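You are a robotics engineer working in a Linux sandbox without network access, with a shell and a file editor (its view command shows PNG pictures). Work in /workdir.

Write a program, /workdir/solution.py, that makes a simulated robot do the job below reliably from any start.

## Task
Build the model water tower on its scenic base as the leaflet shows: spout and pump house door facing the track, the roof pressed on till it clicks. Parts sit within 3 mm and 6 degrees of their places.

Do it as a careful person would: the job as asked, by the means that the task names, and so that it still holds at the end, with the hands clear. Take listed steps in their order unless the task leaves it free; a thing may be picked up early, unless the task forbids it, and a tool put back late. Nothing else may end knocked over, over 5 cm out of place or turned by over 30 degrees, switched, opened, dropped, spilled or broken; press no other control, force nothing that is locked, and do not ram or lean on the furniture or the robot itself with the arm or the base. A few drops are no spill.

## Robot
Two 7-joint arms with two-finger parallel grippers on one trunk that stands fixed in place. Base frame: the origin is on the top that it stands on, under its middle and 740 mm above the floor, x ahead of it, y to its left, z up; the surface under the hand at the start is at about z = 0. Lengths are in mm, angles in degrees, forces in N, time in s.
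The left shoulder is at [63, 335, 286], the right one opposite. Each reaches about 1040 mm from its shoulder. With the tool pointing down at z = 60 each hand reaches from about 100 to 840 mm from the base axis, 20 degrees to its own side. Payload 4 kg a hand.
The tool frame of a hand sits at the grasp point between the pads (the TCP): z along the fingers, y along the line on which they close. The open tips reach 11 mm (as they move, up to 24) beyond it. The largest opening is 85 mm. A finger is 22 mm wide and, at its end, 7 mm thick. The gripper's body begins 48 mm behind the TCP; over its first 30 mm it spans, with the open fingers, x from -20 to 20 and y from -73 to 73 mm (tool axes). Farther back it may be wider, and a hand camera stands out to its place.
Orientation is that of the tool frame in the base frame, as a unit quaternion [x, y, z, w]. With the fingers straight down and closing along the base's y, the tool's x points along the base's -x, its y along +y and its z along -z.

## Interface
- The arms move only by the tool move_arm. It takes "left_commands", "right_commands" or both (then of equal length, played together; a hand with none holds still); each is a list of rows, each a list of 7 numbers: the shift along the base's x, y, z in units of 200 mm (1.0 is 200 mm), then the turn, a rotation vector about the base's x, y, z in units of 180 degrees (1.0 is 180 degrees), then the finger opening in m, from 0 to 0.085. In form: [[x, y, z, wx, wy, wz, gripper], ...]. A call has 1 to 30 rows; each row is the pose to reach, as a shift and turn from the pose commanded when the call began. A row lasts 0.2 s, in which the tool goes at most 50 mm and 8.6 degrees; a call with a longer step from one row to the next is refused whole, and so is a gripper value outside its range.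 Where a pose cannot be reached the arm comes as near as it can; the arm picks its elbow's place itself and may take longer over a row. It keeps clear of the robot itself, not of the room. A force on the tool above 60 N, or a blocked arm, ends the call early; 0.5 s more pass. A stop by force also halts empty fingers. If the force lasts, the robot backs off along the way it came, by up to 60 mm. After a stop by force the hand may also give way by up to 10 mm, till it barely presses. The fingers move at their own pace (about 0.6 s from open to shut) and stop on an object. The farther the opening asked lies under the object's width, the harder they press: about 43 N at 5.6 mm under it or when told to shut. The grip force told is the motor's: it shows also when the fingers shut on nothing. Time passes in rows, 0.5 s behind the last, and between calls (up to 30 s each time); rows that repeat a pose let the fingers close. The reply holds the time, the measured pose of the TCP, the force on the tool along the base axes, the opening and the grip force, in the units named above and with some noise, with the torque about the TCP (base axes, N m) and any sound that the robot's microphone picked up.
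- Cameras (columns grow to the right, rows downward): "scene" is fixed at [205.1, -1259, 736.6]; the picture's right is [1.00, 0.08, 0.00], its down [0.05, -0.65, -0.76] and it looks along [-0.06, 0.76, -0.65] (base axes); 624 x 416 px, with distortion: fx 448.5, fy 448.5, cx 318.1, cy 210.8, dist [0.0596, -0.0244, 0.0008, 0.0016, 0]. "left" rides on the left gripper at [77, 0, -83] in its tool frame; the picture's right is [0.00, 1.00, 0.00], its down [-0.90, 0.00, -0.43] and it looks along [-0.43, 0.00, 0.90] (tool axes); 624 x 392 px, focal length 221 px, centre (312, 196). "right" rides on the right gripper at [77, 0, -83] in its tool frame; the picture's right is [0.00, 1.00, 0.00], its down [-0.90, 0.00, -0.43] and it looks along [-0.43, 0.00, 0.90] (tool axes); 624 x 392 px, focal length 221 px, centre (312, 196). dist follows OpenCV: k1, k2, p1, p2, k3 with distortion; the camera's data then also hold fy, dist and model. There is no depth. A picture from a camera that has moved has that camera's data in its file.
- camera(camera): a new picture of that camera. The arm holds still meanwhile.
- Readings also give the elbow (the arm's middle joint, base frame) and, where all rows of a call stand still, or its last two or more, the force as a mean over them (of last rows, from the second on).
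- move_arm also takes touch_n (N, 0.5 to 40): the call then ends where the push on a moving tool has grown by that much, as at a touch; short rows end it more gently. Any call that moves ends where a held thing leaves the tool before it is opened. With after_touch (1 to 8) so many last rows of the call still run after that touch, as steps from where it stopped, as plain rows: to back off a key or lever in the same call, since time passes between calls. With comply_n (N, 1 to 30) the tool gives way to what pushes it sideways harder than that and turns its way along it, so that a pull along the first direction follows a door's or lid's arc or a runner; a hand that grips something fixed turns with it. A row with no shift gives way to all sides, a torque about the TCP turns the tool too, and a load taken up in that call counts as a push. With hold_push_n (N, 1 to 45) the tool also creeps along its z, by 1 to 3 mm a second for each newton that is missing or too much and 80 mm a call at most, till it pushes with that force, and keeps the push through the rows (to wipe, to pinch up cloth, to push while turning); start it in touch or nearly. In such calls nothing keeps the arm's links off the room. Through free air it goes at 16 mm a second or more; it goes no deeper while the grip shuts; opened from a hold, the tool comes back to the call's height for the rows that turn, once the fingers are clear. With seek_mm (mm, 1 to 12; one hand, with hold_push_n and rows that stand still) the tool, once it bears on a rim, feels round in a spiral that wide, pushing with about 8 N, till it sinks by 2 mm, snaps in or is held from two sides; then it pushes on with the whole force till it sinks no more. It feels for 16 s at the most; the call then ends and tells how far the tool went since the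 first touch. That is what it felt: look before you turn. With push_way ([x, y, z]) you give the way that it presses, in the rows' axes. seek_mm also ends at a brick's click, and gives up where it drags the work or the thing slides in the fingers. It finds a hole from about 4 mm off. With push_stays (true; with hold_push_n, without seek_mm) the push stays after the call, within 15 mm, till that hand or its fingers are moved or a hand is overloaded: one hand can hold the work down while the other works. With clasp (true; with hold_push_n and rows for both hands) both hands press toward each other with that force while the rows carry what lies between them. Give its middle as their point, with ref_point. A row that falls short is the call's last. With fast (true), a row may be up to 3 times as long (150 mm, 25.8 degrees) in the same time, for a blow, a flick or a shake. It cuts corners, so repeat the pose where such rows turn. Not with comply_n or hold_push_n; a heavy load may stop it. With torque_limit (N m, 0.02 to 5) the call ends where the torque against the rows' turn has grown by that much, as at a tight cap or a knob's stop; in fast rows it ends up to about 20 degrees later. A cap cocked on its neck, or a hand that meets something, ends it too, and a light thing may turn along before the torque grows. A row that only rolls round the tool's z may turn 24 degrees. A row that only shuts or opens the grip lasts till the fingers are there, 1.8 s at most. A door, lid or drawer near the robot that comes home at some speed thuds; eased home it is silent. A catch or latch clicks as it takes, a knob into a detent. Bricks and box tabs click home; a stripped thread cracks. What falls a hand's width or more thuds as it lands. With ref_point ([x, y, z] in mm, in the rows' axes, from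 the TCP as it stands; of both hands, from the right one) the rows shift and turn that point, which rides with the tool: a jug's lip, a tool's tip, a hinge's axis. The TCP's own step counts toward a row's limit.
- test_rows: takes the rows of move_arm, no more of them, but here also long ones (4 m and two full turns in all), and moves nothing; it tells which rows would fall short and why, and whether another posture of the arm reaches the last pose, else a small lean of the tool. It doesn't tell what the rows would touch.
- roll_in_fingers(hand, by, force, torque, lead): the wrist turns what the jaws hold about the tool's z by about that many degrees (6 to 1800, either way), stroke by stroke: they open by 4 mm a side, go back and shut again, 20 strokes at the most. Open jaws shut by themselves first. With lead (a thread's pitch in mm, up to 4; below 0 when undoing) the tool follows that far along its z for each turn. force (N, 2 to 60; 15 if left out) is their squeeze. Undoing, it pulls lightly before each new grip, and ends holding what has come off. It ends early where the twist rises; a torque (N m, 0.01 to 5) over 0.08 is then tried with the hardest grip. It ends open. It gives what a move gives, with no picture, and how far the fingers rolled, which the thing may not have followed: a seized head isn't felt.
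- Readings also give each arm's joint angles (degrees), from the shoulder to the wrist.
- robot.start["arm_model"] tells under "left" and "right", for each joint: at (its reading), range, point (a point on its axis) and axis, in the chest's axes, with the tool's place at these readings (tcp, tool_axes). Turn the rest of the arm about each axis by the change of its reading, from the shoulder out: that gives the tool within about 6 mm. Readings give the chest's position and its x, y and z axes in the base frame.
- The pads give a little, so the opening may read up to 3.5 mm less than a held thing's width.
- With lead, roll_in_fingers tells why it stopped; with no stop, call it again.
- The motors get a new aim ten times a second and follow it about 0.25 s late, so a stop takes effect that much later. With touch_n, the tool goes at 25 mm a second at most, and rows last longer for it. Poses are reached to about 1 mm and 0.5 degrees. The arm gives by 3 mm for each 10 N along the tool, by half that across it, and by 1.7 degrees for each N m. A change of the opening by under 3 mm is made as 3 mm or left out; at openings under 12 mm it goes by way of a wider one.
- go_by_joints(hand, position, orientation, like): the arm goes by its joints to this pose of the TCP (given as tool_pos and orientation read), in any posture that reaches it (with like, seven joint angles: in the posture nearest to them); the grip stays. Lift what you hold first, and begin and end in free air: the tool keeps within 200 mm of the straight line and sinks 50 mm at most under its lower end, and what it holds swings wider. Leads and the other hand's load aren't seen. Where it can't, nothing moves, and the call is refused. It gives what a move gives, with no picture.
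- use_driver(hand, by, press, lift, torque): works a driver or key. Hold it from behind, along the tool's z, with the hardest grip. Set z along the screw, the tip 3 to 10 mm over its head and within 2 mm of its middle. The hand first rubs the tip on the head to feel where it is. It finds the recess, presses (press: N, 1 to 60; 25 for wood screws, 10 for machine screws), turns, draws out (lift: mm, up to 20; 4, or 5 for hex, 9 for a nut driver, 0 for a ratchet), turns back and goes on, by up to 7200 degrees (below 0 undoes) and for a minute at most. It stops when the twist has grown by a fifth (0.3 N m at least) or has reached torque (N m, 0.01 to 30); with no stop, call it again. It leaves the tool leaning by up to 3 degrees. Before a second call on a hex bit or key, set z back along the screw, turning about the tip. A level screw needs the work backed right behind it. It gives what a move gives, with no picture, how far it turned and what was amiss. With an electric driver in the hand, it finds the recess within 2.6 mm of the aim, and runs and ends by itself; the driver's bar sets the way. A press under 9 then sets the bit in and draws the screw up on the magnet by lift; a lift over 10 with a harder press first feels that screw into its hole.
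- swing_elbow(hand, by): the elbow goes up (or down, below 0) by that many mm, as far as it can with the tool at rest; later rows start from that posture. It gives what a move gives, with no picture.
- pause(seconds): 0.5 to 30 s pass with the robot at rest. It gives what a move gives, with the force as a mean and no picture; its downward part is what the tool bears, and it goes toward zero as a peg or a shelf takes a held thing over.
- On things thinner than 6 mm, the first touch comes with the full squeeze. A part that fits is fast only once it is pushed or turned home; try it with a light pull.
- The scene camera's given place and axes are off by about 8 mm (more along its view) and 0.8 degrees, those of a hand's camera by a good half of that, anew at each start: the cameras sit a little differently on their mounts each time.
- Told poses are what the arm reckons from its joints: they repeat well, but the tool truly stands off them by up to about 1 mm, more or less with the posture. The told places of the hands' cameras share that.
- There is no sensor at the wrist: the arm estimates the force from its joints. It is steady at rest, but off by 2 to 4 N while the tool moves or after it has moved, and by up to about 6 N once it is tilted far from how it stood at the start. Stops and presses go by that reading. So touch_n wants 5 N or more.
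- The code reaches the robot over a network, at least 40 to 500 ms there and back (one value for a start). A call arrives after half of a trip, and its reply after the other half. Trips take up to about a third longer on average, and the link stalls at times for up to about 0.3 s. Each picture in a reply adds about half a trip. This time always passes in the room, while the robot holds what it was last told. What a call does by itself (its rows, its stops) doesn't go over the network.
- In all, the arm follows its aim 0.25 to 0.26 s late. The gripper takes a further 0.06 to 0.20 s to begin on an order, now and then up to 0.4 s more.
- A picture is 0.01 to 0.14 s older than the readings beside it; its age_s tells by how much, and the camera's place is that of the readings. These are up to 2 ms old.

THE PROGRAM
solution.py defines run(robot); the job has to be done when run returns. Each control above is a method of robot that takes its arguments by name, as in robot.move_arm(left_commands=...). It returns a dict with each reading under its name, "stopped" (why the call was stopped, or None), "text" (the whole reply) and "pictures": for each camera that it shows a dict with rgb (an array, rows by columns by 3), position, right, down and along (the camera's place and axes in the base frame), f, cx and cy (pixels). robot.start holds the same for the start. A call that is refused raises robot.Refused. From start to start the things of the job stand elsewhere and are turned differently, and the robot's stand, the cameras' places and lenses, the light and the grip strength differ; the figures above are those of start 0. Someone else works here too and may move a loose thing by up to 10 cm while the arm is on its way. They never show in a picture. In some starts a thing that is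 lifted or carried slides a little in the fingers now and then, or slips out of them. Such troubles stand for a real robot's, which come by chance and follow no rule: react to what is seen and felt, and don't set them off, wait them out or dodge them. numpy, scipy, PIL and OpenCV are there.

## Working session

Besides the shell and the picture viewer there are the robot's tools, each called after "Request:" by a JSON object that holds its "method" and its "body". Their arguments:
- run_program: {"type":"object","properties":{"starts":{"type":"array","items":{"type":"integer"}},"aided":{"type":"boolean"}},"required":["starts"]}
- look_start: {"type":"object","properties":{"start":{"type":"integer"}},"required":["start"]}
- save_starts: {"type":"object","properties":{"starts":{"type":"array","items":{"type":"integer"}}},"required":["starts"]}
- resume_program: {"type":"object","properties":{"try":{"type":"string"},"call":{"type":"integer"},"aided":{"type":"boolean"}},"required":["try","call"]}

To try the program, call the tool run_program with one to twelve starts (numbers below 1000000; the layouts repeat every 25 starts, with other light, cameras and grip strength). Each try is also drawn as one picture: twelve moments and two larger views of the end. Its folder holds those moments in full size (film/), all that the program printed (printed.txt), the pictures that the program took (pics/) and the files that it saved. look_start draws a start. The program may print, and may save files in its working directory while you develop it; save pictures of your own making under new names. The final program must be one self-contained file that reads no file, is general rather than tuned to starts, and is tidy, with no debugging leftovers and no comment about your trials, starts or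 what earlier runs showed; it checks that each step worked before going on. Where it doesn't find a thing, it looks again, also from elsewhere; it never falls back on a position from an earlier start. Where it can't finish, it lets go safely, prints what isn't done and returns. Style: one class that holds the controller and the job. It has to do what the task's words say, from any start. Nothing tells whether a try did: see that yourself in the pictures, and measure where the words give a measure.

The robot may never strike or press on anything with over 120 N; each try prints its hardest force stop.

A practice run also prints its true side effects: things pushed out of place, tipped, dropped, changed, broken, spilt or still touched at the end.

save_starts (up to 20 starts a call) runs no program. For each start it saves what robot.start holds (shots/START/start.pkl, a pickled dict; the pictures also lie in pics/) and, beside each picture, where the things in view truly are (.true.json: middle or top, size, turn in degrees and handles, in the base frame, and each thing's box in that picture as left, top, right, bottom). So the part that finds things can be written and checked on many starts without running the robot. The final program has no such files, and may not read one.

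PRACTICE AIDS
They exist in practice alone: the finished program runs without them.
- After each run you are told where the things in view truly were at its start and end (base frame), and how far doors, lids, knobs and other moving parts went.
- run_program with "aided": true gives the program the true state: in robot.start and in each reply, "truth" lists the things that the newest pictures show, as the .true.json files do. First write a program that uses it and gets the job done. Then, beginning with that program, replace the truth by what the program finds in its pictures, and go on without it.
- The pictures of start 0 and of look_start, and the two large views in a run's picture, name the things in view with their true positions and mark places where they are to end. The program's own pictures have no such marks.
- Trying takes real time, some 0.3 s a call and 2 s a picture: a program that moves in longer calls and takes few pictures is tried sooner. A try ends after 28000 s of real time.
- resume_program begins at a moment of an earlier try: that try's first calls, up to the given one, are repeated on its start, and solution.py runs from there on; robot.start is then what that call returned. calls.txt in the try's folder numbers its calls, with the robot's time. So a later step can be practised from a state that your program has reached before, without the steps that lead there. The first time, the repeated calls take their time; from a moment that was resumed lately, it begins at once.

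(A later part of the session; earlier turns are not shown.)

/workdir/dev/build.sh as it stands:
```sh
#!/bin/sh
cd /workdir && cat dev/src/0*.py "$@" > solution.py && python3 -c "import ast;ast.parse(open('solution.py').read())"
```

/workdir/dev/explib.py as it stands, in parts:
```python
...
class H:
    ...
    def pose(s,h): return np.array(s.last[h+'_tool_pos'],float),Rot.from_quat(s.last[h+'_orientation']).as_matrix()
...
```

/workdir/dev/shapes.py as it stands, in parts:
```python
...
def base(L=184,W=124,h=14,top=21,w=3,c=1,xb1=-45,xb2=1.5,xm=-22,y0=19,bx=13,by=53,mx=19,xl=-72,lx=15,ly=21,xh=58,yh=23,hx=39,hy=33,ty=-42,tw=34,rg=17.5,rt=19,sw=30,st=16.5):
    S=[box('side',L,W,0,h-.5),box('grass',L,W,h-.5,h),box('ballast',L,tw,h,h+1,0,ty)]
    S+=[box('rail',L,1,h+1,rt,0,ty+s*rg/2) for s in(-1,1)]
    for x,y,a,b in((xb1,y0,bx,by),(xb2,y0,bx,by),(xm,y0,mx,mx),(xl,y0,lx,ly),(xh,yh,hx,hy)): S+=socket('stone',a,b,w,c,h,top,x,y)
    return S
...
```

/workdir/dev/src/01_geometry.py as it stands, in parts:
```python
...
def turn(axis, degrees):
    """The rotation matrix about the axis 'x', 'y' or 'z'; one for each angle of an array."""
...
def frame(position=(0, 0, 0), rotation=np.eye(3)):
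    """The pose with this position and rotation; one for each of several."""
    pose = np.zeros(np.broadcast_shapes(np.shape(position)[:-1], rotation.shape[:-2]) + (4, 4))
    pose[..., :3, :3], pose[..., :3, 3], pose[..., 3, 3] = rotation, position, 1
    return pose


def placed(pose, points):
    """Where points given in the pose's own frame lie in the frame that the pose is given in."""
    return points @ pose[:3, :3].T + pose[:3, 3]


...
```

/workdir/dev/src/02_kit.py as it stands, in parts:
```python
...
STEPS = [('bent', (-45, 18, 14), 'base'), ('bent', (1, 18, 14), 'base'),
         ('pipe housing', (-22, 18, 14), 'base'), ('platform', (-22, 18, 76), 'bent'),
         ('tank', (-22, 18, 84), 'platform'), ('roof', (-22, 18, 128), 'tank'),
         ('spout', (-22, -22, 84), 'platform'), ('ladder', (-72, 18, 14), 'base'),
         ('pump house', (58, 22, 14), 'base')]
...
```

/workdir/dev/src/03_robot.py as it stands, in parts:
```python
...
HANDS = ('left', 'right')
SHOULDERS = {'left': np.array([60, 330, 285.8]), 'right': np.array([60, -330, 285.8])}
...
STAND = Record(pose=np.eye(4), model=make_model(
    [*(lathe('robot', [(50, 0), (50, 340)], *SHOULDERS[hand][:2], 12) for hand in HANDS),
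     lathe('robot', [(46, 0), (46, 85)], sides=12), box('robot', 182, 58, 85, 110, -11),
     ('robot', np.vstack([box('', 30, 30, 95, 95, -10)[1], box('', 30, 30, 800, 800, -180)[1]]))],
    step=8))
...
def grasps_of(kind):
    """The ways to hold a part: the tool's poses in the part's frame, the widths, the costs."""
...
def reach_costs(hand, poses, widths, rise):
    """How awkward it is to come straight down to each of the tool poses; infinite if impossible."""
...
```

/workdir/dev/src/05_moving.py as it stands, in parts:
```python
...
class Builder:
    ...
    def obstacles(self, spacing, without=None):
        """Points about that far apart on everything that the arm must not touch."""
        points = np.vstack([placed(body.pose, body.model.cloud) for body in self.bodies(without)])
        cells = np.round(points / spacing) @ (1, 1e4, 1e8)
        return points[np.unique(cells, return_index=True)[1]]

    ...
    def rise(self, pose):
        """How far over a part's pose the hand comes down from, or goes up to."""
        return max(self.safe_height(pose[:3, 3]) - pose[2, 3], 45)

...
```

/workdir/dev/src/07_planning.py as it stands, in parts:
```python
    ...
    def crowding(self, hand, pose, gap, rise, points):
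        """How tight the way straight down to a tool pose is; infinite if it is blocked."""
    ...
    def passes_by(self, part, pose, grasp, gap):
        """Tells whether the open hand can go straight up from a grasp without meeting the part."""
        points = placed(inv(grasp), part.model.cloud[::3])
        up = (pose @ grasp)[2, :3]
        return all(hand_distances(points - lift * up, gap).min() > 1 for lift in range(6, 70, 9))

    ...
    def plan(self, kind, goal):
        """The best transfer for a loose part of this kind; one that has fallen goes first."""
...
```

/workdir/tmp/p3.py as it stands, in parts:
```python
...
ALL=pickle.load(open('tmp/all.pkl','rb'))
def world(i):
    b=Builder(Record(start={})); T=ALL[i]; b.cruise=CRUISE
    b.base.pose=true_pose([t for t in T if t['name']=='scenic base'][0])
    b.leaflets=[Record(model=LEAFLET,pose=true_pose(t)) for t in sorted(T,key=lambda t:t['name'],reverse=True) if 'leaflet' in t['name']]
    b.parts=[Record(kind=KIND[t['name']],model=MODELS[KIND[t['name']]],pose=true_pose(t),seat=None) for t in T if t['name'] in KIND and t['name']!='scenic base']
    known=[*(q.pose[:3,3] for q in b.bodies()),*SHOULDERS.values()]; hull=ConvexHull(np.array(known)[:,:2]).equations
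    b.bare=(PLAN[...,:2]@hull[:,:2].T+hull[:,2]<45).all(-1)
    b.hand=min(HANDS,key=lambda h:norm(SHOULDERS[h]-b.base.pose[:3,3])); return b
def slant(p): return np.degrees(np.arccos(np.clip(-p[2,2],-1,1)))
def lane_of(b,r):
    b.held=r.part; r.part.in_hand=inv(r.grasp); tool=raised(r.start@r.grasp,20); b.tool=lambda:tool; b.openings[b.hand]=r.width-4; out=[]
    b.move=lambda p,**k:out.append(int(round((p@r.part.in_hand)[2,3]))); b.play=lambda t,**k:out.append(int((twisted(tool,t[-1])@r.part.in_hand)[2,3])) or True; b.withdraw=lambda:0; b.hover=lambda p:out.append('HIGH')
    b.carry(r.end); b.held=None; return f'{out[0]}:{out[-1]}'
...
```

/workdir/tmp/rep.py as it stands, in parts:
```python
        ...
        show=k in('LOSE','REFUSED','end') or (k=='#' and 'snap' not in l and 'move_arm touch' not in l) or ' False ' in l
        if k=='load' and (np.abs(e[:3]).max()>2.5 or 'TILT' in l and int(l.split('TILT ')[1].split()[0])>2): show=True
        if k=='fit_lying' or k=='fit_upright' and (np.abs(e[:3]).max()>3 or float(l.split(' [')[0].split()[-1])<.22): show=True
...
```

```bash
cd /workdir && export OMP_NUM_THREADS=1 OPENBLAS_NUM_THREADS=1 && cat > tmp/p4.py <<'EOF'
exec(open('tmp/p3.py').read().split("if __name__")[0])
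from scipy.spatial import cKDTree
def flat(q): 
    p=placed(q.pose,q.model.cloud); p=p[p[:,2]<130][:,:2]; return np.unique(p.round(),axis=0)
def gap(a,c): return cKDTree(flat(a)).query(flat(c))[0].min()
def gaps(b,p): return [min(gap(p,q) for q in b.parts if q is not p),gap(p,b.base),min([gap(p,l) for l in b.leaflets]+[999]),gap(p,STAND)]
if __name__=='__main__' and len(sys.argv)==1:
    G=[]
    for i in ALL:
        b=world(i); G+=[gaps(b,p)+[min(norm((p.pose[:3,3]-s)[:2]) for s in SHOULDERS.values())] for p in b.parts]
    print(np.percentile(G,[0,2,10,50,100],axis=0))
elif __name__=='__main__':
  for seed in eval(sys.argv[1]):
    rng=np.random.default_rng(seed); i=list(ALL)[seed%len(ALL)]; b=world(i); txt=[]; t=time.time()
    bare=b.bare
    for p in [b.base]+b.parts:
        old=p.pose
        for _ in range(200):
            lim={'bent':20,'ladder':20}.get(p.kind,180); r=rng.uniform(0,30 if p is b.base else 100)*turn('z',rng.uniform(0,360))[:,0]
            p.pose=frame(old[:3,3]+r,turn('z',rng.uniform(-lim,lim))@old[:3,:3]); g=gaps(b,p)
            if p is b.base: g[1]=99
            if (np.array(g)>(15,20,30,45)).all(): break
        else: p.pose=old
    try:
      for kind,place,rim in STEPS:
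        if not [p for p in b.parts if p.kind==kind and p.seat is None]: continue
        T=b.base.pose@frame(place)
        for _ in range(4):
            r=b.plan(kind,T); b.hand=r.hand; ln=lane_of(b,r); r.part.pose=r.end
            if r.cost>25 or 'HIGH' in ln: txt.append(f"{kind.split()[-1][:2]} {r.hand[0]}{r.cost:.0f}/{slant(r.start@r.grasp):.0f}{'H'*('HIGH' in ln)}")
            if norm(r.end[:3,3]-T[:3,3])<1: r.part.seat=inv(b.base.pose)@r.end; break
        else: txt.append('LOOP')
    except RuntimeError as e: txt.append('FAIL '+kind+' '+str([np.round(gaps(b,p)) for p in b.parts if p.kind==kind and p.seat is None]))
    print(seed,i,'|'.join(txt),round(time.time()-t),flush=True)
EOF
python3 tmp/p4.py
```

```text
[[ 16.8  16.   25.2   0.   77.9]
 [ 19.3  21.4  33.5  23.6 100.9]
 [ 25.   31.3  46.9  51.3 145.8]
 [ 50.5  83.2 211.5 217.3 299.1]
 [234.3 376.5 999.  507.1 583.6]]
```

```bash
cd /workdir && export OMP_NUM_THREADS=1 OPENBLAS_NUM_THREADS=1 && sed -i 's/(15,20,30,45)/(17,18,28,25)/' tmp/p4.py && (nohup python3 tmp/p4.py "range(100)" > tmp/p4.out 2>&1 &) ; sh dev/build.sh dev/debug.py; sleep 100; cat tmp/p4.out
```

```text
0 0  11
1 1  11
2 2  18
3 3  14
4 4 ho r20/0H 29
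5 6  12
```

Request:
{"method": "run_program", "body": {"starts": [111,212,213,214,215,216,217,218,219,220,221,222], "aided": true}}

```text
start 111: the program ran to its end; ended at 838 s after 437 calls; force stops 0; side effects: none; picture: runs/028_start111/film.png
truly, at the start (base frame, mm): scenic base middle [242.0, -500.0, 11.0], turned -90.0 degrees; timber bent middle [262.0, -355.0, 34.0], turned -87.0 degrees; timber bent middle [176.0, -369.0, 34.0], turned -84.0 degrees; pipe housing middle [124.0, -441.0, 31.0], turned -5.0 degrees; tower ladder middle [307.0, -624.0, 59.0], turned -92.0 degrees; pump house middle [75.0, -537.0, 26.0], turned -94.0 degrees; tank platform middle [351.0, -483.0, 8.0], turned 4.0 degrees; water tank middle [111.0, -626.0, 25.0], turned 28.0 degrees; water spout middle [272.0, -719.0, 25.0], turned -129.0 degrees; tank roof middle [375.0, -608.0, 16.0], turned 71.0 degrees; track curve middle [352.0, -61.0, 20.0], turned -90.0 degrees; track curve middle [352.0, -125.0, 20.0], turned -90.0 degrees; track curve middle [352.0, -189.0, 20.0], turned -90.0 degrees; white spacer middle [187.0, -83.0, 19.0], turned -90.0 degrees; white spacer middle [187.0, -35.0, 19.0], turned -90.0 degrees; white spacer middle [187.0, -131.0, 19.0], turned -90.0 degrees
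truly, at the end (base frame, mm): scenic base middle [242.0, -500.0, 11.0], turned -90.0 degrees; timber bent middle [260.0, -455.0, 48.0], turned -90.0 degrees; timber bent middle [260.0, -501.0, 48.0], turned -90.0 degrees; pipe housing middle [260.0, -478.0, 45.0], turned 0.0 degrees; tower ladder middle [260.0, -428.0, 73.0], turned -88.0 degrees; pump house middle [264.0, -558.0, 40.0], turned -90.0 degrees; tank platform middle [249.0, -478.0, 83.0], turned -90.0 degrees; water tank middle [260.0, -477.0, 109.0], turned 34.0 degrees; water spout middle [212.0, -477.0, 109.0], turned -90.0 degrees; tank roof middle [260.0, -477.0, 144.0], turned -177.0 degrees
Setback: the tank is no longer where it was.
The water tower is built.

start 212: the program ran to its end; ended at 708 s after 394 calls; force stops 0; side effects: none; picture: runs/028_start212/film.png
truly, at the start (base frame, mm): scenic base middle [240.0, -510.0, 11.0], turned -90.0 degrees; timber bent middle [250.0, -369.0, 34.0], turned -113.0 degrees; timber bent middle [355.0, -417.0, 34.0], turned -61.0 degrees; pipe housing middle [125.0, -382.0, 31.0], turned 120.0 degrees; tower ladder middle [230.0, -632.0, 59.0], turned -67.0 degrees; pump house middle [87.0, -779.0, 26.0], turned 99.0 degrees; tank platform middle [70.0, -556.0, 8.0], turned 117.0 degrees; water tank middle [355.0, -598.0, 25.0], turned 96.0 degrees; water spout middle [344.0, -534.0, 25.0], turned 64.0 degrees; tank roof middle [92.0, -661.0, 16.0], turned -33.0 degrees; helix leaflet middle [619.0, 165.0, 133.0], turned -90.0 degrees; track curve middle [352.0, -61.0, 20.0], turned -90.0 degrees; track curve middle [352.0, -125.0, 20.0], turned -90.0 degrees; track curve middle [352.0, -189.0, 20.0], turned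 -90.0 degrees; white spacer middle [187.0, -83.0, 19.0], turned -90.0 degrees
truly, at the end (base frame, mm): scenic base middle [240.0, -510.0, 11.0], turned -90.0 degrees; timber bent middle [259.0, -511.0, 48.0], turned 90.0 degrees; timber bent middle [258.0, -465.0, 48.0], turned -90.0 degrees; pipe housing middle [258.0, -488.0, 45.0], turned 90.0 degrees; tower ladder middle [258.0, -438.0, 73.0], turned -90.0 degrees; pump house middle [263.0, -568.0, 40.0], turned -90.0 degrees; tank platform middle [247.0, -488.0, 83.0], turned -89.0 degrees; water tank middle [258.0, -488.0, 109.0], turned -45.0 degrees; water spout middle [211.0, -488.0, 109.0], turned -89.0 degrees; tank roof middle [258.0, -488.0, 144.0], turned 16.0 degrees
The water tower is built.

start 213: the program ran to its end; ended at 1483 s after 685 calls; force stops 0; side effects: none; picture: runs/028_start213/film.png
truly, at the start (base frame, mm): scenic base middle [215.0, 404.0, 11.0], turned -41.0 degrees; timber bent middle [340.0, 460.0, 34.0], turned -127.0 degrees; timber bent middle [427.0, 411.0, 34.0], turned -145.0 degrees; pipe housing middle [464.0, 480.0, 31.0], turned 33.0 degrees; tower ladder middle [220.0, 243.0, 59.0], turned -134.0 degrees; pump house middle [95.0, 504.0, 26.0], turned 168.0 degrees; tank platform middle [308.0, 628.0, 8.0], turned -180.0 degrees; water tank middle [306.0, 232.0, 25.0], turned -16.0 degrees; water spout middle [457.0, 332.0, 25.0], turned -35.0 degrees; tank roof middle [214.0, 162.0, 16.0], turned 20.0 degrees; thumb nut middle [468.0, 624.0, 7.0], turned 45.0 degrees; white spacer middle [501.0, 660.0, 19.0], turned -135.0 degrees; track curve middle [611.0, 537.0, 20.0], turned -135.0 degrees; white spacer middle [535.0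, 694.0, 19.0], turned -135.0 degrees; track curve middle [656.0, 582.0, 20.0], turned -135.0 degrees; water tower leaflet middle [508.0, 135.0, 133.0], turned -130.0 degrees
truly, at the end (base frame, mm): scenic base middle [215.0, 404.0, 11.0], turned -41.0 degrees; timber bent middle [194.0, 447.0, 48.0], turned -41.0 degrees; timber bent middle [228.0, 417.0, 48.0], turned -41.0 degrees; pipe housing middle [211.0, 432.0, 45.0], turned 49.0 degrees; tower ladder middle [173.0, 465.0, 73.0], turned -40.0 degrees; pump house middle [273.0, 382.0, 40.0], turned -41.0 degrees; tank platform middle [204.0, 424.0, 83.0], turned -41.0 degrees; water tank middle [211.0, 432.0, 109.0], turned 77.0 degrees; water spout middle [180.0, 397.0, 109.0], turned -41.0 degrees; tank roof middle [211.0, 432.0, 144.0], turned 42.0 degrees
Setback: the bent slipped out of the fingers.
Setback: the bent does not go into its seat.
Setback: the hand was held up on its way.
Setback: the bent does not go into its seat.
Setback: the bent is no longer where it was.
Setback: the pump house is no longer where it was.
The water tower is built.

start 214: the program ran to its end; ended at 940 s after 459 calls; force stops 0; side effects: none; picture: runs/028_start214/film.png
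truly, at the start (base frame, mm): scenic base middle [243.0, -57.0, 11.0], turned -83.0 degrees; timber bent middle [364.0, 13.0, 34.0], turned -51.0 degrees; timber bent middle [355.0, 78.0, 34.0], turned -97.0 degrees; pipe housing middle [138.0, 244.0, 31.0], turned -141.0 degrees; tower ladder middle [226.0, -213.0, 59.0], turned -68.0 degrees; pump house middle [125.0, -183.0, 26.0], turned -36.0 degrees; tank platform middle [106.0, -48.0, 8.0], turned 13.0 degrees; water tank middle [368.0, -136.0, 25.0], turned 69.0 degrees; water spout middle [244.0, -345.0, 25.0], turned 60.0 degrees; tank roof middle [170.0, -305.0, 16.0], turned -59.0 degrees; water tower leaflet middle [531.0, -22.0, 133.0], turned -86.0 degrees
truly, at the end (base frame, mm): scenic base middle [243.0, -57.0, 11.0], turned -83.0 degrees; timber bent middle [261.0, -55.0, 48.0], turned 97.0 degrees; timber bent middle [255.0, -10.0, 48.0], turned 97.0 degrees; pipe housing middle [258.0, -33.0, 45.0], turned -173.0 degrees; tower ladder middle [251.0, 17.0, 73.0], turned -82.0 degrees; pump house middle [271.0, -111.0, 40.0], turned -83.0 degrees; tank platform middle [247.0, -34.0, 83.0], turned -83.0 degrees; water tank middle [258.0, -33.0, 109.0], turned 67.0 degrees; water spout middle [211.0, -38.0, 109.0], turned -83.0 degrees; tank roof middle [258.0, -33.0, 144.0], turned -96.0 degrees
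The water tower is built.

start 215: the program ran to its end; ended at 811 s after 421 calls; force stops 0; side effects: none; picture: runs/028_start215/film.png
truly, at the start (base frame, mm): scenic base middle [221.0, 448.0, 11.0], turned 119.0 degrees; timber bent middle [433.0, 532.0, 34.0], turned -148.0 degrees; timber bent middle [438.0, 582.0, 34.0], turned -127.0 degrees; pipe housing middle [470.0, 466.0, 31.0], turned -16.0 degrees; tower ladder middle [148.0, 301.0, 59.0], turned -112.0 degrees; pump house middle [91.0, 521.0, 26.0], turned 48.0 degrees; tank platform middle [420.0, 363.0, 8.0], turned 114.0 degrees; water tank middle [194.0, 261.0, 25.0], turned 41.0 degrees; water spout middle [313.0, 571.0, 25.0], turned 93.0 degrees; tank roof middle [185.0, 133.0, 16.0], turned 127.0 degrees; water tower leaflet middle [557.0, 198.0, 133.0], turned -132.0 degrees; thumb nut middle [468.0, 624.0, 7.0], turned 45.0 degrees; white spacer middle [501.0, 660.0, 19.0], turned -135.0 degrees; white spacer middle [535.0, 694.0, 19.0], turned -135.0 degrees; white spacer middle [569.0, 728.0, 19.0], turned -135.0 degrees
truly, at the end (base frame, mm): scenic base middle [221.0, 448.0, 11.0], turned 119.0 degrees; timber bent middle [205.0, 440.0, 48.0], turned -61.0 degrees; timber bent middle [227.0, 400.0, 48.0], turned 120.0 degrees; pipe housing middle [216.0, 420.0, 45.0], turned -151.0 degrees; tower ladder middle [240.0, 376.0, 73.0], turned -61.0 degrees; pump house middle [174.0, 488.0, 40.0], turned 119.0 degrees; tank platform middle [225.0, 425.0, 83.0], turned 119.0 degrees; water tank middle [216.0, 420.0, 109.0], turned 103.0 degrees; water spout middle [257.0, 443.0, 109.0], turned 119.0 degrees; tank roof middle [216.0, 420.0,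 144.0], turned -177.0 degrees
Setback: the platform is no longer where it was.
The water tower is built.

start 216: the program ran to its end; ended at 864 s after 405 calls; force stops 0; side effects: none; picture: runs/028_start216/film.png
truly, at the start (base frame, mm): scenic base middle [281.0, -527.0, 11.0], turned -98.0 degrees; timber bent middle [241.0, -377.0, 34.0], turned -78.0 degrees; timber bent middle [281.0, -277.0, 34.0], turned -80.0 degrees; pipe housing middle [394.0, -352.0, 31.0], turned 45.0 degrees; tower ladder middle [282.0, -700.0, 59.0], turned -84.0 degrees; pump house middle [131.0, -568.0, 26.0], turned 136.0 degrees; tank platform middle [169.0, -315.0, 8.0], turned -87.0 degrees; water tank middle [48.0, -623.0, 25.0], turned 137.0 degrees; water spout middle [155.0, -402.0, 25.0], turned -73.0 degrees; tank roof middle [307.0, -785.0, 16.0], turned 51.0 degrees; track curve middle [352.0, -61.0, 20.0], turned -90.0 degrees; track curve middle [352.0, -125.0, 20.0], turned -90.0 degrees; track curve middle [352.0, -189.0, 20.0], turned -90.0 degrees; helix leaflet middle [619.0, 165.0, 133.0], turned -90.0 degrees; white spacer middle [187.0, -131.0, 19.0], turned -90.0 degrees; white spacer middle [187.0, -179.0, 19.0], turned -90.0 degrees
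truly, at the end (base frame, mm): scenic base middle [281.0, -527.0, 11.0], turned -98.0 degrees; timber bent middle [299.0, -531.0, 48.0], turned -98.0 degrees; timber bent middle [305.0, -485.0, 48.0], turned 82.0 degrees; pipe housing middle [301.0, -508.0, 45.0], turned -98.0 degrees; tower ladder middle [309.0, -458.0, 73.0], turned -97.0 degrees; pump house middle [294.0, -588.0, 40.0], turned -98.0 degrees; tank platform middle [291.0, -506.0, 83.0], turned -98.0 degrees; water tank middle [302.0, -507.0, 109.0], turned -132.0 degrees; water spout middle [255.0, -501.0, 109.0], turned -98.0 degrees; tank roof middle [302.0, -507.0, 144.0], turned -76.0 degrees
The water tower is built.

start 217: the program ran to its end; ended at 870 s after 464 calls; force stops 0; side effects: none; picture: runs/028_start217/film.png
truly, at the start (base frame, mm): scenic base middle [182.0, -552.0, 11.0], turned 11.0 degrees; timber bent middle [326.0, -363.0, 34.0], turned -97.0 degrees; timber bent middle [302.0, -434.0, 34.0], turned -71.0 degrees; pipe housing middle [325.0, -526.0, 31.0], turned -63.0 degrees; tower ladder middle [284.0, -656.0, 59.0], turned -106.0 degrees; pump house middle [119.0, -746.0, 26.0], turned 128.0 degrees; tank platform middle [212.0, -325.0, 8.0], turned -122.0 degrees; water tank middle [341.0, -635.0, 25.0], turned 94.0 degrees; water spout middle [402.0, -520.0, 25.0], turned -125.0 degrees; tank roof middle [350.0, -773.0, 16.0], turned -83.0 degrees; helix leaflet middle [619.0, 165.0, 133.0], turned -90.0 degrees; track curve middle [352.0, -61.0, 20.0], turned -90.0 degrees; track curve middle [352.0, -125.0, 20.0], turned -90.0 degrees; track curve middle [352.0, -189.0, 20.0], turned -90.0 degrees
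truly, at the end (base frame, mm): scenic base middle [182.0, -552.0, 11.0], turned 11.0 degrees; timber bent middle [180.0, -534.0, 48.0], turned 12.0 degrees; pipe housing middle [157.0, -539.0, 45.0], turned -79.0 degrees; pump house middle [235.0, -519.0, 40.0], turned 11.0 degrees; tank platform middle [160.0, -550.0, 83.0], turned 11.0 degrees; water tank middle [157.0, -539.0, 109.0], turned 133.0 degrees; tank roof middle [157.0, -539.0, 144.0], turned 4.0 degrees
The water tower is built.

start 218: the program ran to its end; ended at 853 s after 449 calls; force stops 0; side effects: none; picture: runs/028_start218/film.png
truly, at the start (base frame, mm): scenic base middle [332.0, -416.0, 11.0], turned -98.0 degrees; timber bent middle [328.0, -246.0, 34.0], turned -81.0 degrees; timber bent middle [324.0, -192.0, 34.0], turned -60.0 degrees; pipe housing middle [384.0, -253.0, 31.0], turned 44.0 degrees; tower ladder middle [182.0, -603.0, 59.0], turned -114.0 degrees; pump house middle [203.0, -449.0, 26.0], turned -134.0 degrees; tank platform middle [106.0, -115.0, 8.0], turned -171.0 degrees; water tank middle [376.0, -580.0, 25.0], turned 37.0 degrees; water spout middle [186.0, -544.0, 25.0], turned -143.0 degrees; tank roof middle [230.0, -240.0, 16.0], turned 66.0 degrees; water tower leaflet middle [563.0, -481.0, 133.0], turned -94.0 degrees; track curve middle [352.0, -25.0, 20.0], turned -90.0 degrees; track curve middle [352.0, 39.0, 20.0], turned -90.0 degrees; track curve middle [352.0, -89.0, 20.0], turned -90.0 degrees; helix leaflet middle [619.0, 265.0, 133.0], turned -90.0 degrees
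truly, at the end (base frame, mm): scenic base middle [332.0, -416.0, 11.0], turned -98.0 degrees; timber bent middle [350.0, -420.0, 48.0], turned -99.0 degrees; timber bent middle [357.0, -375.0, 48.0], turned -99.0 degrees; pipe housing middle [353.0, -397.0, 45.0], turned -99.0 degrees; tower ladder middle [361.0, -348.0, 73.0], turned -99.0 degrees; pump house middle [346.0, -477.0, 40.0], turned -98.0 degrees; tank platform middle [342.0, -395.0, 83.0], turned -99.0 degrees; water tank middle [354.0, -397.0, 109.0], turned 153.0 degrees; water spout middle [307.0, -390.0, 109.0], turned -99.0 degrees; tank roof middle [354.0, -397.0, 144.0], turned 85.0 degrees
The water tower is built.

start 219: the program ran to its end; ended at 915 s after 426 calls; force stops 0; side effects: none; picture: runs/028_start219/film.png
truly, at the start (base frame, mm): scenic base middle [316.0, 333.0, 11.0], turned 124.0 degrees; timber bent middle [399.0, 503.0, 34.0], turned -149.0 degrees; timber bent middle [488.0, 407.0, 34.0], turned -106.0 degrees; pipe housing middle [478.0, 498.0, 31.0], turned -122.0 degrees; tower ladder middle [140.0, 256.0, 59.0], turned -110.0 degrees; pump house middle [227.0, 452.0, 26.0], turned 179.0 degrees; tank platform middle [225.0, 582.0, 8.0], turned -173.0 degrees; water spout middle [286.0, 519.0, 25.0], turned 122.0 degrees; tank roof middle [120.0, 112.0, 16.0], turned -166.0 degrees; thumb nut middle [468.0, 624.0, 7.0], turned 45.0 degrees; water tower leaflet middle [517.0, 167.0, 133.0], turned -123.0 degrees; white spacer middle [501.0, 660.0, 19.0], turned -135.0 degrees; white spacer middle [535.0, 694.0, 19.0], turned -135.0 degrees; track curve middle [611.0, 537.0, 20.0], turned -135.0 degrees; white spacer middle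 [569.0, 728.0, 19.0], turned -135.0 degrees; track curve middle [656.0, 582.0, 20.0], turned -135.0 degrees
truly, at the end (base frame, mm): scenic base middle [316.0, 333.0, 11.0], turned 124.0 degrees; timber bent middle [301.0, 324.0, 48.0], turned 124.0 degrees; timber bent middle [326.0, 286.0, 48.0], turned -56.0 degrees; pipe housing middle [313.0, 304.0, 45.0], turned 124.0 degrees; tower ladder middle [341.0, 263.0, 73.0], turned -55.0 degrees; pump house middle [265.0, 369.0, 40.0], turned 124.0 degrees; tank platform middle [322.0, 311.0, 83.0], turned 124.0 degrees; water tank middle [313.0, 305.0, 109.0], turned -151.0 degrees; water spout middle [352.0, 331.0, 109.0], turned 124.0 degrees; tank roof middle [313.0, 305.0, 144.0], turned -92.0 degrees
The water tower is built.

start 220: the program ran to its end; ended at 687 s after 383 calls; force stops 0; side effects: none; picture: runs/028_start220/film.png
truly, at the start (base frame, mm): scenic base middle [319.0, 402.0, 11.0], turned 46.0 degrees; timber bent middle [425.0, 527.0, 34.0], turned -154.0 degrees; timber bent middle [509.0, 518.0, 34.0], turned -115.0 degrees; pipe housing middle [254.0, 579.0, 31.0], turned 71.0 degrees; tower ladder middle [129.0, 253.0, 59.0], turned -165.0 degrees; pump house middle [92.0, 434.0, 26.0], turned 90.0 degrees; tank platform middle [181.0, 476.0, 8.0], turned -59.0 degrees; water tank middle [360.0, 588.0, 25.0], turned -170.0 degrees; water spout middle [487.0, 380.0, 25.0], turned 11.0 degrees; tank roof middle [287.0, 185.0, 16.0], turned 169.0 degrees; water tower leaflet middle [500.0, 159.0, 133.0], turned -130.0 degrees; thumb nut middle [468.0, 624.0, 7.0], turned 45.0 degrees; track curve middle [611.0, 537.0, 20.0], turned -135.0 degrees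; white spacer middle [501.0, 660.0, 19.0], turned -135.0 degrees; white spacer middle [535.0, 694.0, 19.0], turned -135.0 degrees; track curve middle [656.0, 582.0, 20.0], turned -135.0 degrees
truly, at the end (base frame, mm): scenic base middle [319.0, 402.0, 11.0], turned 46.0 degrees; timber bent middle [307.0, 416.0, 48.0], turned 46.0 degrees; timber bent middle [275.0, 382.0, 48.0], turned -134.0 degrees; pipe housing middle [291.0, 398.0, 45.0], turned 136.0 degrees; tower ladder middle [257.0, 363.0, 73.0], turned -133.0 degrees; pump house middle [343.0, 459.0, 40.0], turned 46.0 degrees; tank platform middle [299.0, 392.0, 83.0], turned 46.0 degrees; water tank middle [291.0, 400.0, 109.0], turned -34.0 degrees; water spout middle [325.0, 367.0, 109.0], turned 47.0 degrees; tank roof middle [291.0, 400.0, 144.0], turned -34.0 degrees
The water tower is built.

start 221: the program ran to its end; ended at 859 s after 412 calls; force stops 0; side effects: none; picture: runs/028_start221/film.png
truly, at the start (base frame, mm): scenic base middle [247.0, 431.0, 11.0], turned -60.0 degrees; timber bent middle [477.0, 429.0, 34.0], turned -154.0 degrees; timber bent middle [533.0, 439.0, 34.0], turned -107.0 degrees; pipe housing middle [288.0, 654.0, 31.0], turned 95.0 degrees; tower ladder middle [216.0, 282.0, 59.0], turned -162.0 degrees; pump house middle [317.0, 238.0, 26.0], turned -85.0 degrees; tank platform middle [395.0, 524.0, 8.0], turned -166.0 degrees; water tank middle [237.0, 179.0, 25.0], turned -43.0 degrees; water spout middle [195.0, 243.0, 25.0], turned 30.0 degrees; tank roof middle [422.0, 373.0, 16.0], turned 75.0 degrees; water tower leaflet middle [528.0, 151.0, 133.0], turned -139.0 degrees; thumb nut middle [468.0, 624.0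, 7.0], turned 45.0 degrees; track curve middle [611.0, 537.0, 20.0], turned -135.0 degrees; white spacer middle [501.0, 660.0, 19.0], turned -135.0 degrees; white spacer middle [535.0, 694.0, 19.0], turned -135.0 degrees; track curve middle [656.0, 582.0, 20.0], turned -135.0 degrees
truly, at the end (base frame, mm): scenic base middle [247.0, 430.0, 11.0], turned -60.0 degrees; timber bent middle [241.0, 478.0, 48.0], turned -59.0 degrees; timber bent middle [264.0, 439.0, 48.0], turned -60.0 degrees; pipe housing middle [252.0, 458.0, 45.0], turned -150.0 degrees; tower ladder middle [227.0, 502.0, 73.0], turned -60.0 degrees; pump house middle [296.0, 391.0, 40.0], turned -60.0 degrees; tank platform middle [242.0, 452.0, 83.0], turned -60.0 degrees; water tank middle [252.0, 457.0, 109.0], turned 13.0 degrees; water spout middle [211.0, 434.0, 109.0], turned -60.0 degrees; tank roof middle [252.0, 457.0, 144.0], turned -97.0 degrees
The water tower is built.

start 222: the program ran to its end; ended at 716 s after 393 calls; force stops 0; side effects: none; picture: runs/028_start222/film.png
truly, at the start (base frame, mm): scenic base middle [243.0, 9.0, 11.0], turned -93.0 degrees; timber bent middle [367.0, 99.0, 34.0], turned -85.0 degrees; timber bent middle [185.0, 143.0, 34.0], turned -102.0 degrees; pipe housing middle [240.0, 243.0, 31.0], turned 85.0 degrees; tower ladder middle [81.0, -103.0, 59.0], turned -115.0 degrees; pump house middle [377.0, -99.0, 26.0], turned -62.0 degrees; tank platform middle [280.0, -141.0, 8.0], turned -79.0 degrees; water tank middle [100.0, 103.0, 25.0], turned -157.0 degrees; water spout middle [233.0, -291.0, 25.0], turned 67.0 degrees; tank roof middle [329.0, -264.0, 16.0], turned 80.0 degrees; water tower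 leaflet middle [547.0, -107.0, 133.0], turned -81.0 degrees; track curve middle [352.0, 311.0, 20.0], turned -90.0 degrees; track curve middle [352.0, 375.0, 20.0], turned -90.0 degrees
truly, at the end (base frame, mm): scenic base middle [243.0, 9.0, 11.0], turned -93.0 degrees; timber bent middle [263.0, 53.0, 48.0], turned 87.0 degrees; pipe housing middle [262.0, 30.0, 45.0], turned -4.0 degrees; tower ladder middle [265.0, 79.0, 73.0], turned -93.0 degrees; pump house middle [261.0, -50.0, 40.0], turned -93.0 degrees; tank platform middle [251.0, 30.0, 83.0], turned -93.0 degrees; water tank middle [262.0, 30.0, 109.0], turned 88.0 degrees; water spout middle [215.0, 32.0, 109.0], turned -93.0 degrees; tank roof middle [262.0, 30.0, 144.0], turned 118.0 degrees
The water tower is built.
```

```bash
cd /workdir && sed -i "s/if k=='load' and/if k=='load' and/" tmp/rep.py && python3 tmp/rep.py 028 | cut -c1-130 | grep -v "end cpu"; awk 'NF>3' tmp/p4.out | cut -c1-120; wc -l tmp/p4.out
```

```text
== 028_start111
   110 p42 fit_upright ladder 0.0 [466.3 -607.1 59.] up [0. 0. 1.] [159.3 16.9 -0. -0. 0. 77.6]
   193 p67 load pipe housing [-0.1 0.2 -4.2 -0.3 0. 0.6] TILT 1 grip 18.1 19.3
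   195 p68 load pipe housing [-0.7 0.5 -4.7 -0.3 0.1 0.6] TILT 1 grip 18.1 19.7
   203 p70 PLAN platform right 20 cost 39 [0. 0. 33.7] slants [0, 0] to [259.7 -476.9 75.6]
   238 p80 LOSE tank is no longer where it was [-32.6 67.7 -0. -0. 0. 2.9]
   254 p87 fit_lying tank 0.51 [142.7 -692.8 25.] up [0. 0. 1.] [-0.3 0.2 0. 0. -0. -2.8]
== 028_start212
== 028_start213
   127 p45 # move_arm stopped in row 26 (left hand): the held thing left the tool; the commanded pose is now the measured one  F [
   127 p45 LOSE bent slipped out of the fingers [-0.3 27. 38.9 -18.7] TILT 19
   144 p52 fit_lying bent 0.25 [193.6 420.9 54.9] up [-0. 0.3 0.9] [-0.4 0.9 -0.1 -0.7] TILT 20
   168 p60 load bent [7.1 8.8 4.1 -19.9] TILT 20 grip 8.1 20.8
   170 p61 load bent [6.6 8.8 4.2 -19.9] TILT 20 grip 8.1 21.2
   172 p62 load bent [6.7 8.3 4. -19.7] TILT 20 grip 8.1 21.2
   178 p63 load bent [6.3 8.3 4.8 -18.5] TILT 19 grip 8.1 20.8
   185 p64 load bent [6. 8.1 4.6 -17.8] TILT 18 grip 8.1 21.2
   191 p65 load bent [5.6 8.2 4.8 -18.6] TILT 19 grip 8.1 21.7
   198 p66 load bent [6. 8.3 3.8 -19.] TILT 19 grip 8.1 20.6
   204 p67 load bent [6.5 7.2 4.7 -17.6] TILT 18 grip 8.1 21.4
   210 p68 load bent [6.1 8.4 4.4 -17.5] TILT 18 grip 8.1 21.3
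   215 p69 load bent [6.6 8. 4.2 -18.6] TILT 19 grip 8.1 21.2
   224 p70 load bent [9.5 0.1 4.5 -18.6] TILT 19 grip 8.1 21.1
   303 p92 load bent [15.9 17.1 2.3 0.1 -0.1 -0.1] TILT 3 grip 8.1 33.5
   305 p93 load bent [15.2 17.2 1.3 -0.4 0.5 0.2] TILT 3 grip 8.1 33.5
   307 p94 load bent [15.9 18. 1.3 0.5 0.2 0.4] TILT 2 grip 8.1 32.9
   311 p95 load bent [15.5 18.1 0.7 -0. -0.4 0.8] TILT 1 grip 8.1 33.1
   316 p96 load bent [15.9 18.7 0.2 0.3 0.5 0.8] TILT 1 grip 8.1 33.5
   321 p97 load bent [15.6 18.9 0.1 -0.1 -0.1 1.] TILT 2 grip 8.1 33.4
   327 p98 load bent [15.9 18.7 0.3 -0.3 -0.3 1.] TILT 2 grip 8.1 33.5
   334 p99 load bent [15.9 19.2 0.9 -0.6 -0.2 1.2] TILT 2 grip 8.1 34.1
   341 p100 load bent [15.7 18.4 0. -0.3 -0. 1.9] TILT 2 grip 8.1 33.1
   348 p101 load bent [16.7 19. 2.9 0.2 0.1 2.] TILT 3 grip 8.1 33.7
   354 p102 load bent [-0.2 -24.8 2.7 0.5 -0.1 1.7] TILT 3 grip 8.4 34.0
   372 p107 LOSE bent is no longer where it was [-2. -25. 0. 0. 0. 2.]
   391 p114 fit_lying bent 0.27 [93.8 208.7 34.] up [0. -0. 1.] [-0.2 -0.3 0. 0. 0. 0.1]
   418 p122 load bent [-1.9 2. -0. 4.2 -3.3 -1.7] TILT 3 grip 8.4 18.0
   582 p168 refit ladder 0.66 [0.4 0.8 -0. -0. 0. -6.5]
   611 p176 LOSE pump house is no longer where it was [-53.6 -20.5 -0. -0. 0. 1.6]
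   631 p183 fit_lying pump house 0.37 [147.2 525.6 26.] up [-0. 0. 1.] [-0.8 0.6 0. -0. 0. -0.]
== 028_start214
   122 p44 fit_upright ladder 0.0 [465.3 -155.6 59.] up [-0. 0. 1.] [239.3 57.4 -0. 0. -0. 44.8]
   130 p48 fit_upright ladder 0.03 [451.2 -214.8 59.] up [0. -0. 1.] [225.2 -1.8 -0. -0. -0. -51.1]
   198 p68 PLAN pipe housing left 18 cost 26 [-8.5 0. 71.7] slants [30, 30] to [257.4 -32.7 13.4]
== 028_start215
   207 p68 LOSE platform is no longer where it was [86.1 40.6 -0. -0. 0. -0.6]
   222 p75 fit_lying platform 0.47 [333.7 321.8 7.5] up [-0. 0. 1.] [-0.3 -0.2 0. -0. 0. -0.2]
   392 p123 load pump house [0.3 -0.1 0.3 -1.5] TILT 10 grip 36.0 19.1
== 028_start216
== 028_start217
   133 p48 fit_upright ladder 0.04 [452.7 -656. 59.] up [-0. 0. 1.] [168.7 -0. 0. -0. -0. -68.]
== 028_start218
   194 p66 PLAN platform left 58 cost 35 [0. 3.2 23.] slants [10, 10] to [192. -344. 0.]
== 028_start219
   361 p106 PLAN pump house left 42 cost 39 [-0. -4.4 49.] slants [20, 20] to [176. 172. 0.]
   379 p110 load pump house [-0.3 0.4 -0.5 1.4 0.2 -0.1] TILT 5 grip 42.0 17.3
   384 p110 PLAN pump house left 36 cost 31 [5.8 -0. 54.5] slants [50, 50] to [265.7 369.6 13.4]
== 028_start220
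== 028_start221
== 028_start222
4 4 ho r20/0H 29
12 13 FAIL pump house [array([122.,  79., 446., 126.])] 169
13 14 ho l27/30 79
20 21 sp l48/50H|FAIL pump house [array([111.,  80.,  95., 183.])] 103
23 24 FAIL pump house [array([102.,  56., 710., 106.])] 51
25 0 pl r50/30|sp r27/10 14
26 1 FAIL spout [array([ 31., 117., 356.,  69.])] 54
29 4 ho r14/10H 10
32 8 ho l14/10H 22
37 13 pl l25/20|ro r4/10H|sp r7/20H 14
38 14 ho l26/30|ro r26/30|ho l28/10H|ho l14/10H 61
39 15 ho l66/20|ho r58/60H 83
40 16 pl l33/0H 16
43 tmp/p4.out
```

```bash
cd /workdir && awk '$1>=100 && $1<=420' runs/028_start213/log.txt | grep -v -e "refit base" -e " try " | cut -c1-135 | awk '!($3=="load" && $1>172 && $1<224) && !($3=="load" && $1>305 && $1<354)' | grep -v "move_arm touch"
```

```text
103 p38 fit_upright spout 0.35 [457.2 331.8 25.] up [-0. 0. 1.] [0.2 -0.1 0. 0. -0. -0.2]
103 p38 facing spout 1.45 4
113 p42 fit_upright ladder 0.46 [220.8 243.8 59.] up [-0. 0. 1.] [0.8 0.8 0. -0. -0. 0.9]
113 p42 survey [([437.0, 193.0], -129)] cpu 42 t 287.8
113 p42 PLAN bent left 8 cost 7 [-0. -2.3 71.9] slants [10, 10] to [192.9 447.8 14.1]
118 p43 refit bent 0.56 [-0.2 0.4 0. 0. 0. -0.5]
120 p44 refit bent 0.64 [-0.2 1. 0. 0. 0. -0.4]
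122 p45 refit bent 0.67 [-0.4 1.1 0. 0. 0. -0.3]
127 p45 # move_arm stopped in row 26 (left hand): the held thing left the tool; the commanded pose is now the measured one  F [-1.5 -0.
127 p45 LOSE bent slipped out of the fingers [-0.3 27. 38.9 -18.7] TILT 19
144 p52 fit_lying bent 0.25 [193.6 420.9 54.9] up [-0. 0.3 0.9] [-0.4 0.9 -0.1 -0.7] TILT 20
154 p56 PLAN bent left 8 cost 10 [-0. -8.4 69.] slants [21, 40] to [192.5 447.6 14.1]
158 p57 refit bent 0.62 [-0.6 0.9 -0.1 -0.7] TILT 20
160 p58 refit bent 0.61 [-0.4 0.9 -0.1 -0.7] TILT 20
162 p59 refit bent 0.65 [-0.3 1. -0.1 -0.7] TILT 20
166 p59 carried 59.0 joints [-44. 33. 2. 118. -3. 70. -0.] vs [-46. 33. 0. 117. -2. 69. -2.]
168 p60 load bent [7.1 8.8 4.1 -19.9] TILT 20 grip 8.1 20.8
170 p61 load bent [6.6 8.8 4.2 -19.9] TILT 20 grip 8.1 21.2
172 p62 load bent [6.7 8.3 4. -19.7] TILT 20 grip 8.1 21.2
223 p69 carried 50.0 joints [11. 30. -26. 136. -14. 51. -25.] vs [31. 27. 0. 136. -24. 55. -10.]
224 p70 load bent [9.5 0.1 4.5 -18.6] TILT 19 grip 8.1 21.1
237 p74 PLAN bent left 8 cost 7 [-0. -2.3 71.9] slants [10, 10] to [193. 447.4 14.1]
242 p75 refit bent 0.59 [0. 0.3 0. -0. -0. 0.6]
244 p76 refit bent 0.57 [-0.2 0.3 0. -0. -0. 0.2]
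246 p77 refit bent 0.63 [-0.3 0.3 0.1 0. 0. -0.1]
251 p77 carried 59.0 joints [-26. 9. 20. 139. -6. 43. 2.] vs [-44. 9. 0. 139. -2. 42. -4.]
253 p78 load bent [-0.4 0.3 0.1 0. 0.3 -0.1] grip 8.1 36.7
255 p79 load bent [-0.3 -0.4 0.3 0.1 0.3 -0.2] grip 8.1 37.3
257 p80 load bent [-0.4 0.1 0.3 0.3 0.1 -0.1] grip 8.1 36.9
267 p82 seated bent True 0.56 [0.5 0.3 -0.3 0.3 -0.1 0.3] true [0. 0.3 -0. -0.1 0.3 -0.1]
267 p82 PLAN bent left 52 cost 5 [-3.1 0. 67.5] slants [20, 20] to [227.7 417.1 14.1]
274 p83 refit bent 0.26 [22. 0. 0. 0. -0. 1.9]
276 p84 refit bent 0.27 [21.8 -0.3 -0. 0. -0. 0.4]
287 p88 seated bent True 0.58 [0.6 -0.4 -0.3 -0.6 -0.9 0.5] true [0.3 0.5 0.2 -0.1 0.2 -0.1]
287 p88 PLAN bent left 8 cost 14 [-0. -8.6 73.8] slants [30, 30] to [228. 417.3 14.3]
292 p89 refit bent 0.38 [25.1 -1.1 -0. 0. -0. 0.2]
294 p90 refit bent 0.43 [24.9 -0.9 -0. -0. -0. 0.9]
296 p91 refit bent 0.4 [24.3 -0.6 0. -0. -0. 1.3]
301 p91 carried 59.0 joints [-17. 27. 28. 123. -15. 65. 7.] vs [-37. 25. 0. 123. -7. 62. -7.]
303 p92 load bent [15.9 17.1 2.3 0.1 -0.1 -0.1] TILT 3 grip 8.1 33.5
305 p93 load bent [15.2 17.2 1.3 -0.4 0.5 0.2] TILT 3 grip 8.1 33.5
353 p101 carried 50.0 joints [63. 27. -26. 129. 13. 58. -8.] vs [84. 24. 0. 129. 3. 57. 6.]
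354 p102 load bent [-0.2 -24.8 2.7 0.5 -0.1 1.7] TILT 3 grip 8.4 34.0
367 p106 seated bent True 0.6 [0.7 -0.3 -0.2 -0.4 -0.9 -0.1] true [0.1 0.7 0. -0.1 0.2 -0.1]
367 p106 PLAN bent left 52 cost 9 [-9.7 0. 63.9] slants [30, 30] to [227.7 417.4 14.1]
372 p107 LOSE bent is no longer where it was [-2. -25. 0. 0. 0. 2.]
391 p114 fit_lying bent 0.27 [93.8 208.7 34.] up [0. -0. 1.] [-0.2 -0.3 0. 0. 0. 0.1]
400 p118 seated bent True 0.6 [0.9 -0.2 -0.2 -0.5 -0.8 0.1] true [0.1 0.6 0.2 -0.1 0.1 -0.2]
400 p118 PLAN bent left 8 cost 12 [-0. -10.1 69.3] slants [20, 20] to [227.7 417.3 14.3]
407 p119 refit bent 0.6 [-0.2 -0.7 0. 0. -0. -0.1]
409 p120 refit bent 0.62 [-0.2 -0.5 0. 0. -0. -0.1]
411 p121 refit bent 0.66 [-0.2 -0.4 0. 0. -0. -0.1]
416 p121 carried 71.0 joints [-4. 19. 40. 130. -16. 57. 8.] vs [-36. 17. 0. 128. -6. 55. -9.]
418 p122 load bent [-1.9 2. -0. 4.2 -3.3 -1.7] TILT 3 grip 8.4 18.0
420 p123 load bent [0.2 0.7 0.2 -0.2 -0.5 -1.6] TILT 1 grip 8.4 18.7
```

```bash
cd /workdir && cat tmp/v.py; python3 tmp/v.py 028_start213 "[52,58,59,60,62,70,71,72,90,91,92,94]" "150,40,470,340,1,4"
```

```text
# crops of logged pictures: run, list, x0,y0,x1,y1, scale, cols
import pickle,sys,cv2,numpy as np
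D=pickle.load(open(f'runs/{sys.argv[1]}/log.pkl','rb')); L=D['log']
x0,y0,x1,y1,sc,n=eval(sys.argv[3]) if len(sys.argv)>3 else (0,0,624,392,.8,3); ims=[]
for i in eval(sys.argv[2]):
    im=cv2.resize(cv2.imdecode(L[i]['pic']['rgb'],1)[y0:y1,x0:x1,::-1],None,fx=sc,fy=sc,interpolation=cv2.INTER_CUBIC); im=(255*(im/255.)**.7).astype('u1'); cv2.putText(im,str(i),(4,20),0,.7,(0,255,255),2); ims.append(im)
while len(ims)%n: ims.append(ims[0]*0)
cv2.imwrite('tmp/a.png',np.vstack([np.hstack(ims[k:k+n]) for k in range(0,len(ims),n)]))
```

View /workdir/tmp/a.png

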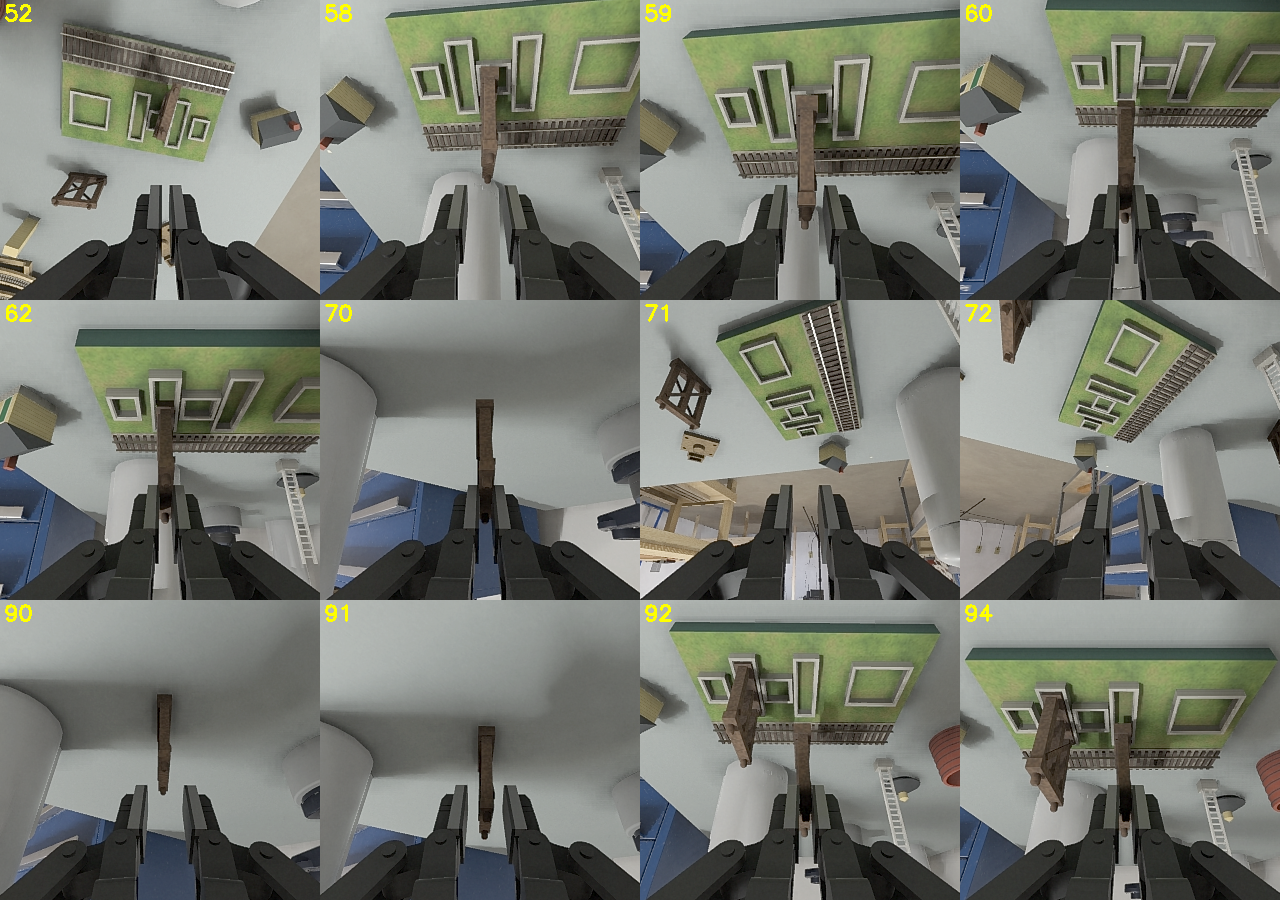

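```bash
cd /workdir && export OMP_NUM_THREADS=1 OPENBLAS_NUM_THREADS=1 && cat > tmp/p5.py <<'EOF'
exec(open('tmp/p4.py').read().split("if __name__")[0])
def shuffled(seed):
    rng=np.random.default_rng(seed); i=list(ALL)[seed%len(ALL)]; b=world(i)
    for p in [b.base]+b.parts:
        old=p.pose
        for _ in range(200):
            lim={'bent':20,'ladder':20}.get(p.kind,180); r=rng.uniform(0,30 if p is b.base else 100)*turn('z',rng.uniform(0,360))[:,0]
            p.pose=frame(old[:3,3]+r,turn('z',rng.uniform(-lim,lim))@old[:3,:3]); g=gaps(b,p)
            if p is b.base: g[1]=99
            if (np.array(g)>(17,18,28,25)).all(): break
        else: p.pose=old
    return b
def upto(b,last):
    for kind,place,_ in STEPS:
        T=b.base.pose@frame(place); c=[p for p in b.parts if p.kind==kind and p.seat is None]
        if kind==last: return c[0],T
        if c: c[0].pose,c[0].seat=T,frame(place)
if __name__=='__main__':
  for i in ALL:
    b=world(i); S=[placed(b.base.pose,np.array(STEPS[k][1])) for k in (6,7,8)]
    print(i,[int(min(norm((s-h)[:2]) for h in SHOULDERS.values())) for s in S],end='; ')
  print()
  for seed,kind in eval(sys.argv[1]):
    b=shuffled(seed); p,T=upto(b,kind)
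    print(seed,kind,'base',b.base.pose[:2,3],'seat',T[:2,3],'to shoulder',[int(norm((T[:3,3]-h)[:2])) for h in SHOULDERS.values()],'tower',[int(norm((placed(b.base.pose,np.array([-22,18,0]))-h)[:2])) for h in SHOULDERS.values()],'part',p.pose[:2,3])
    G,W,H=grasps_of(kind); pts=b.obstacles(3,p)
    for name,P in (('seat',T),('start',p.pose)):
      for hand in HANDS:
        c=reach_costs(hand,P@G,W,b.rise(P)); ok=[g for g in np.flatnonzero(np.isfinite(c)) if b.passes_by(p,P,G[g],round(W[g])+7) and np.isfinite(b.crowding(hand,P@G[g],round(W[g])+7,b.rise(P),pts))]
        print('  ',name,hand,np.isfinite(c).sum(),len(ok),sorted({(int(W[g]),int(round(slant(P@G[g])))) for g in ok})[:12])
EOF
python3 tmp/p5.py "[(12,'pump house'),(20,'pump house'),(23,'pump house'),(26,'spout')]"; awk 'NF>3' tmp/p4.out | tail -n +13 | cut -c1-120
```

```text
40 16 pl l33/0H 16
44 20 pl l36/40 13Traceback (most recent call last):
  File "/workdir/tmp/p5.py", line 1, in <module>
    exec(open('tmp/p4.py').read().split("if __name__")[0])
    ~~~~^^^^^^^^^^^^^^^^^^^^^^^^^^^^^^^^^^^^^^^^^^^^^^^^^^
  File "<string>", line 1
    exec(open('tmp/p3.py').read().split("
                                        ^
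SyntaxError: unterminated string literal (detected at line 1)
```

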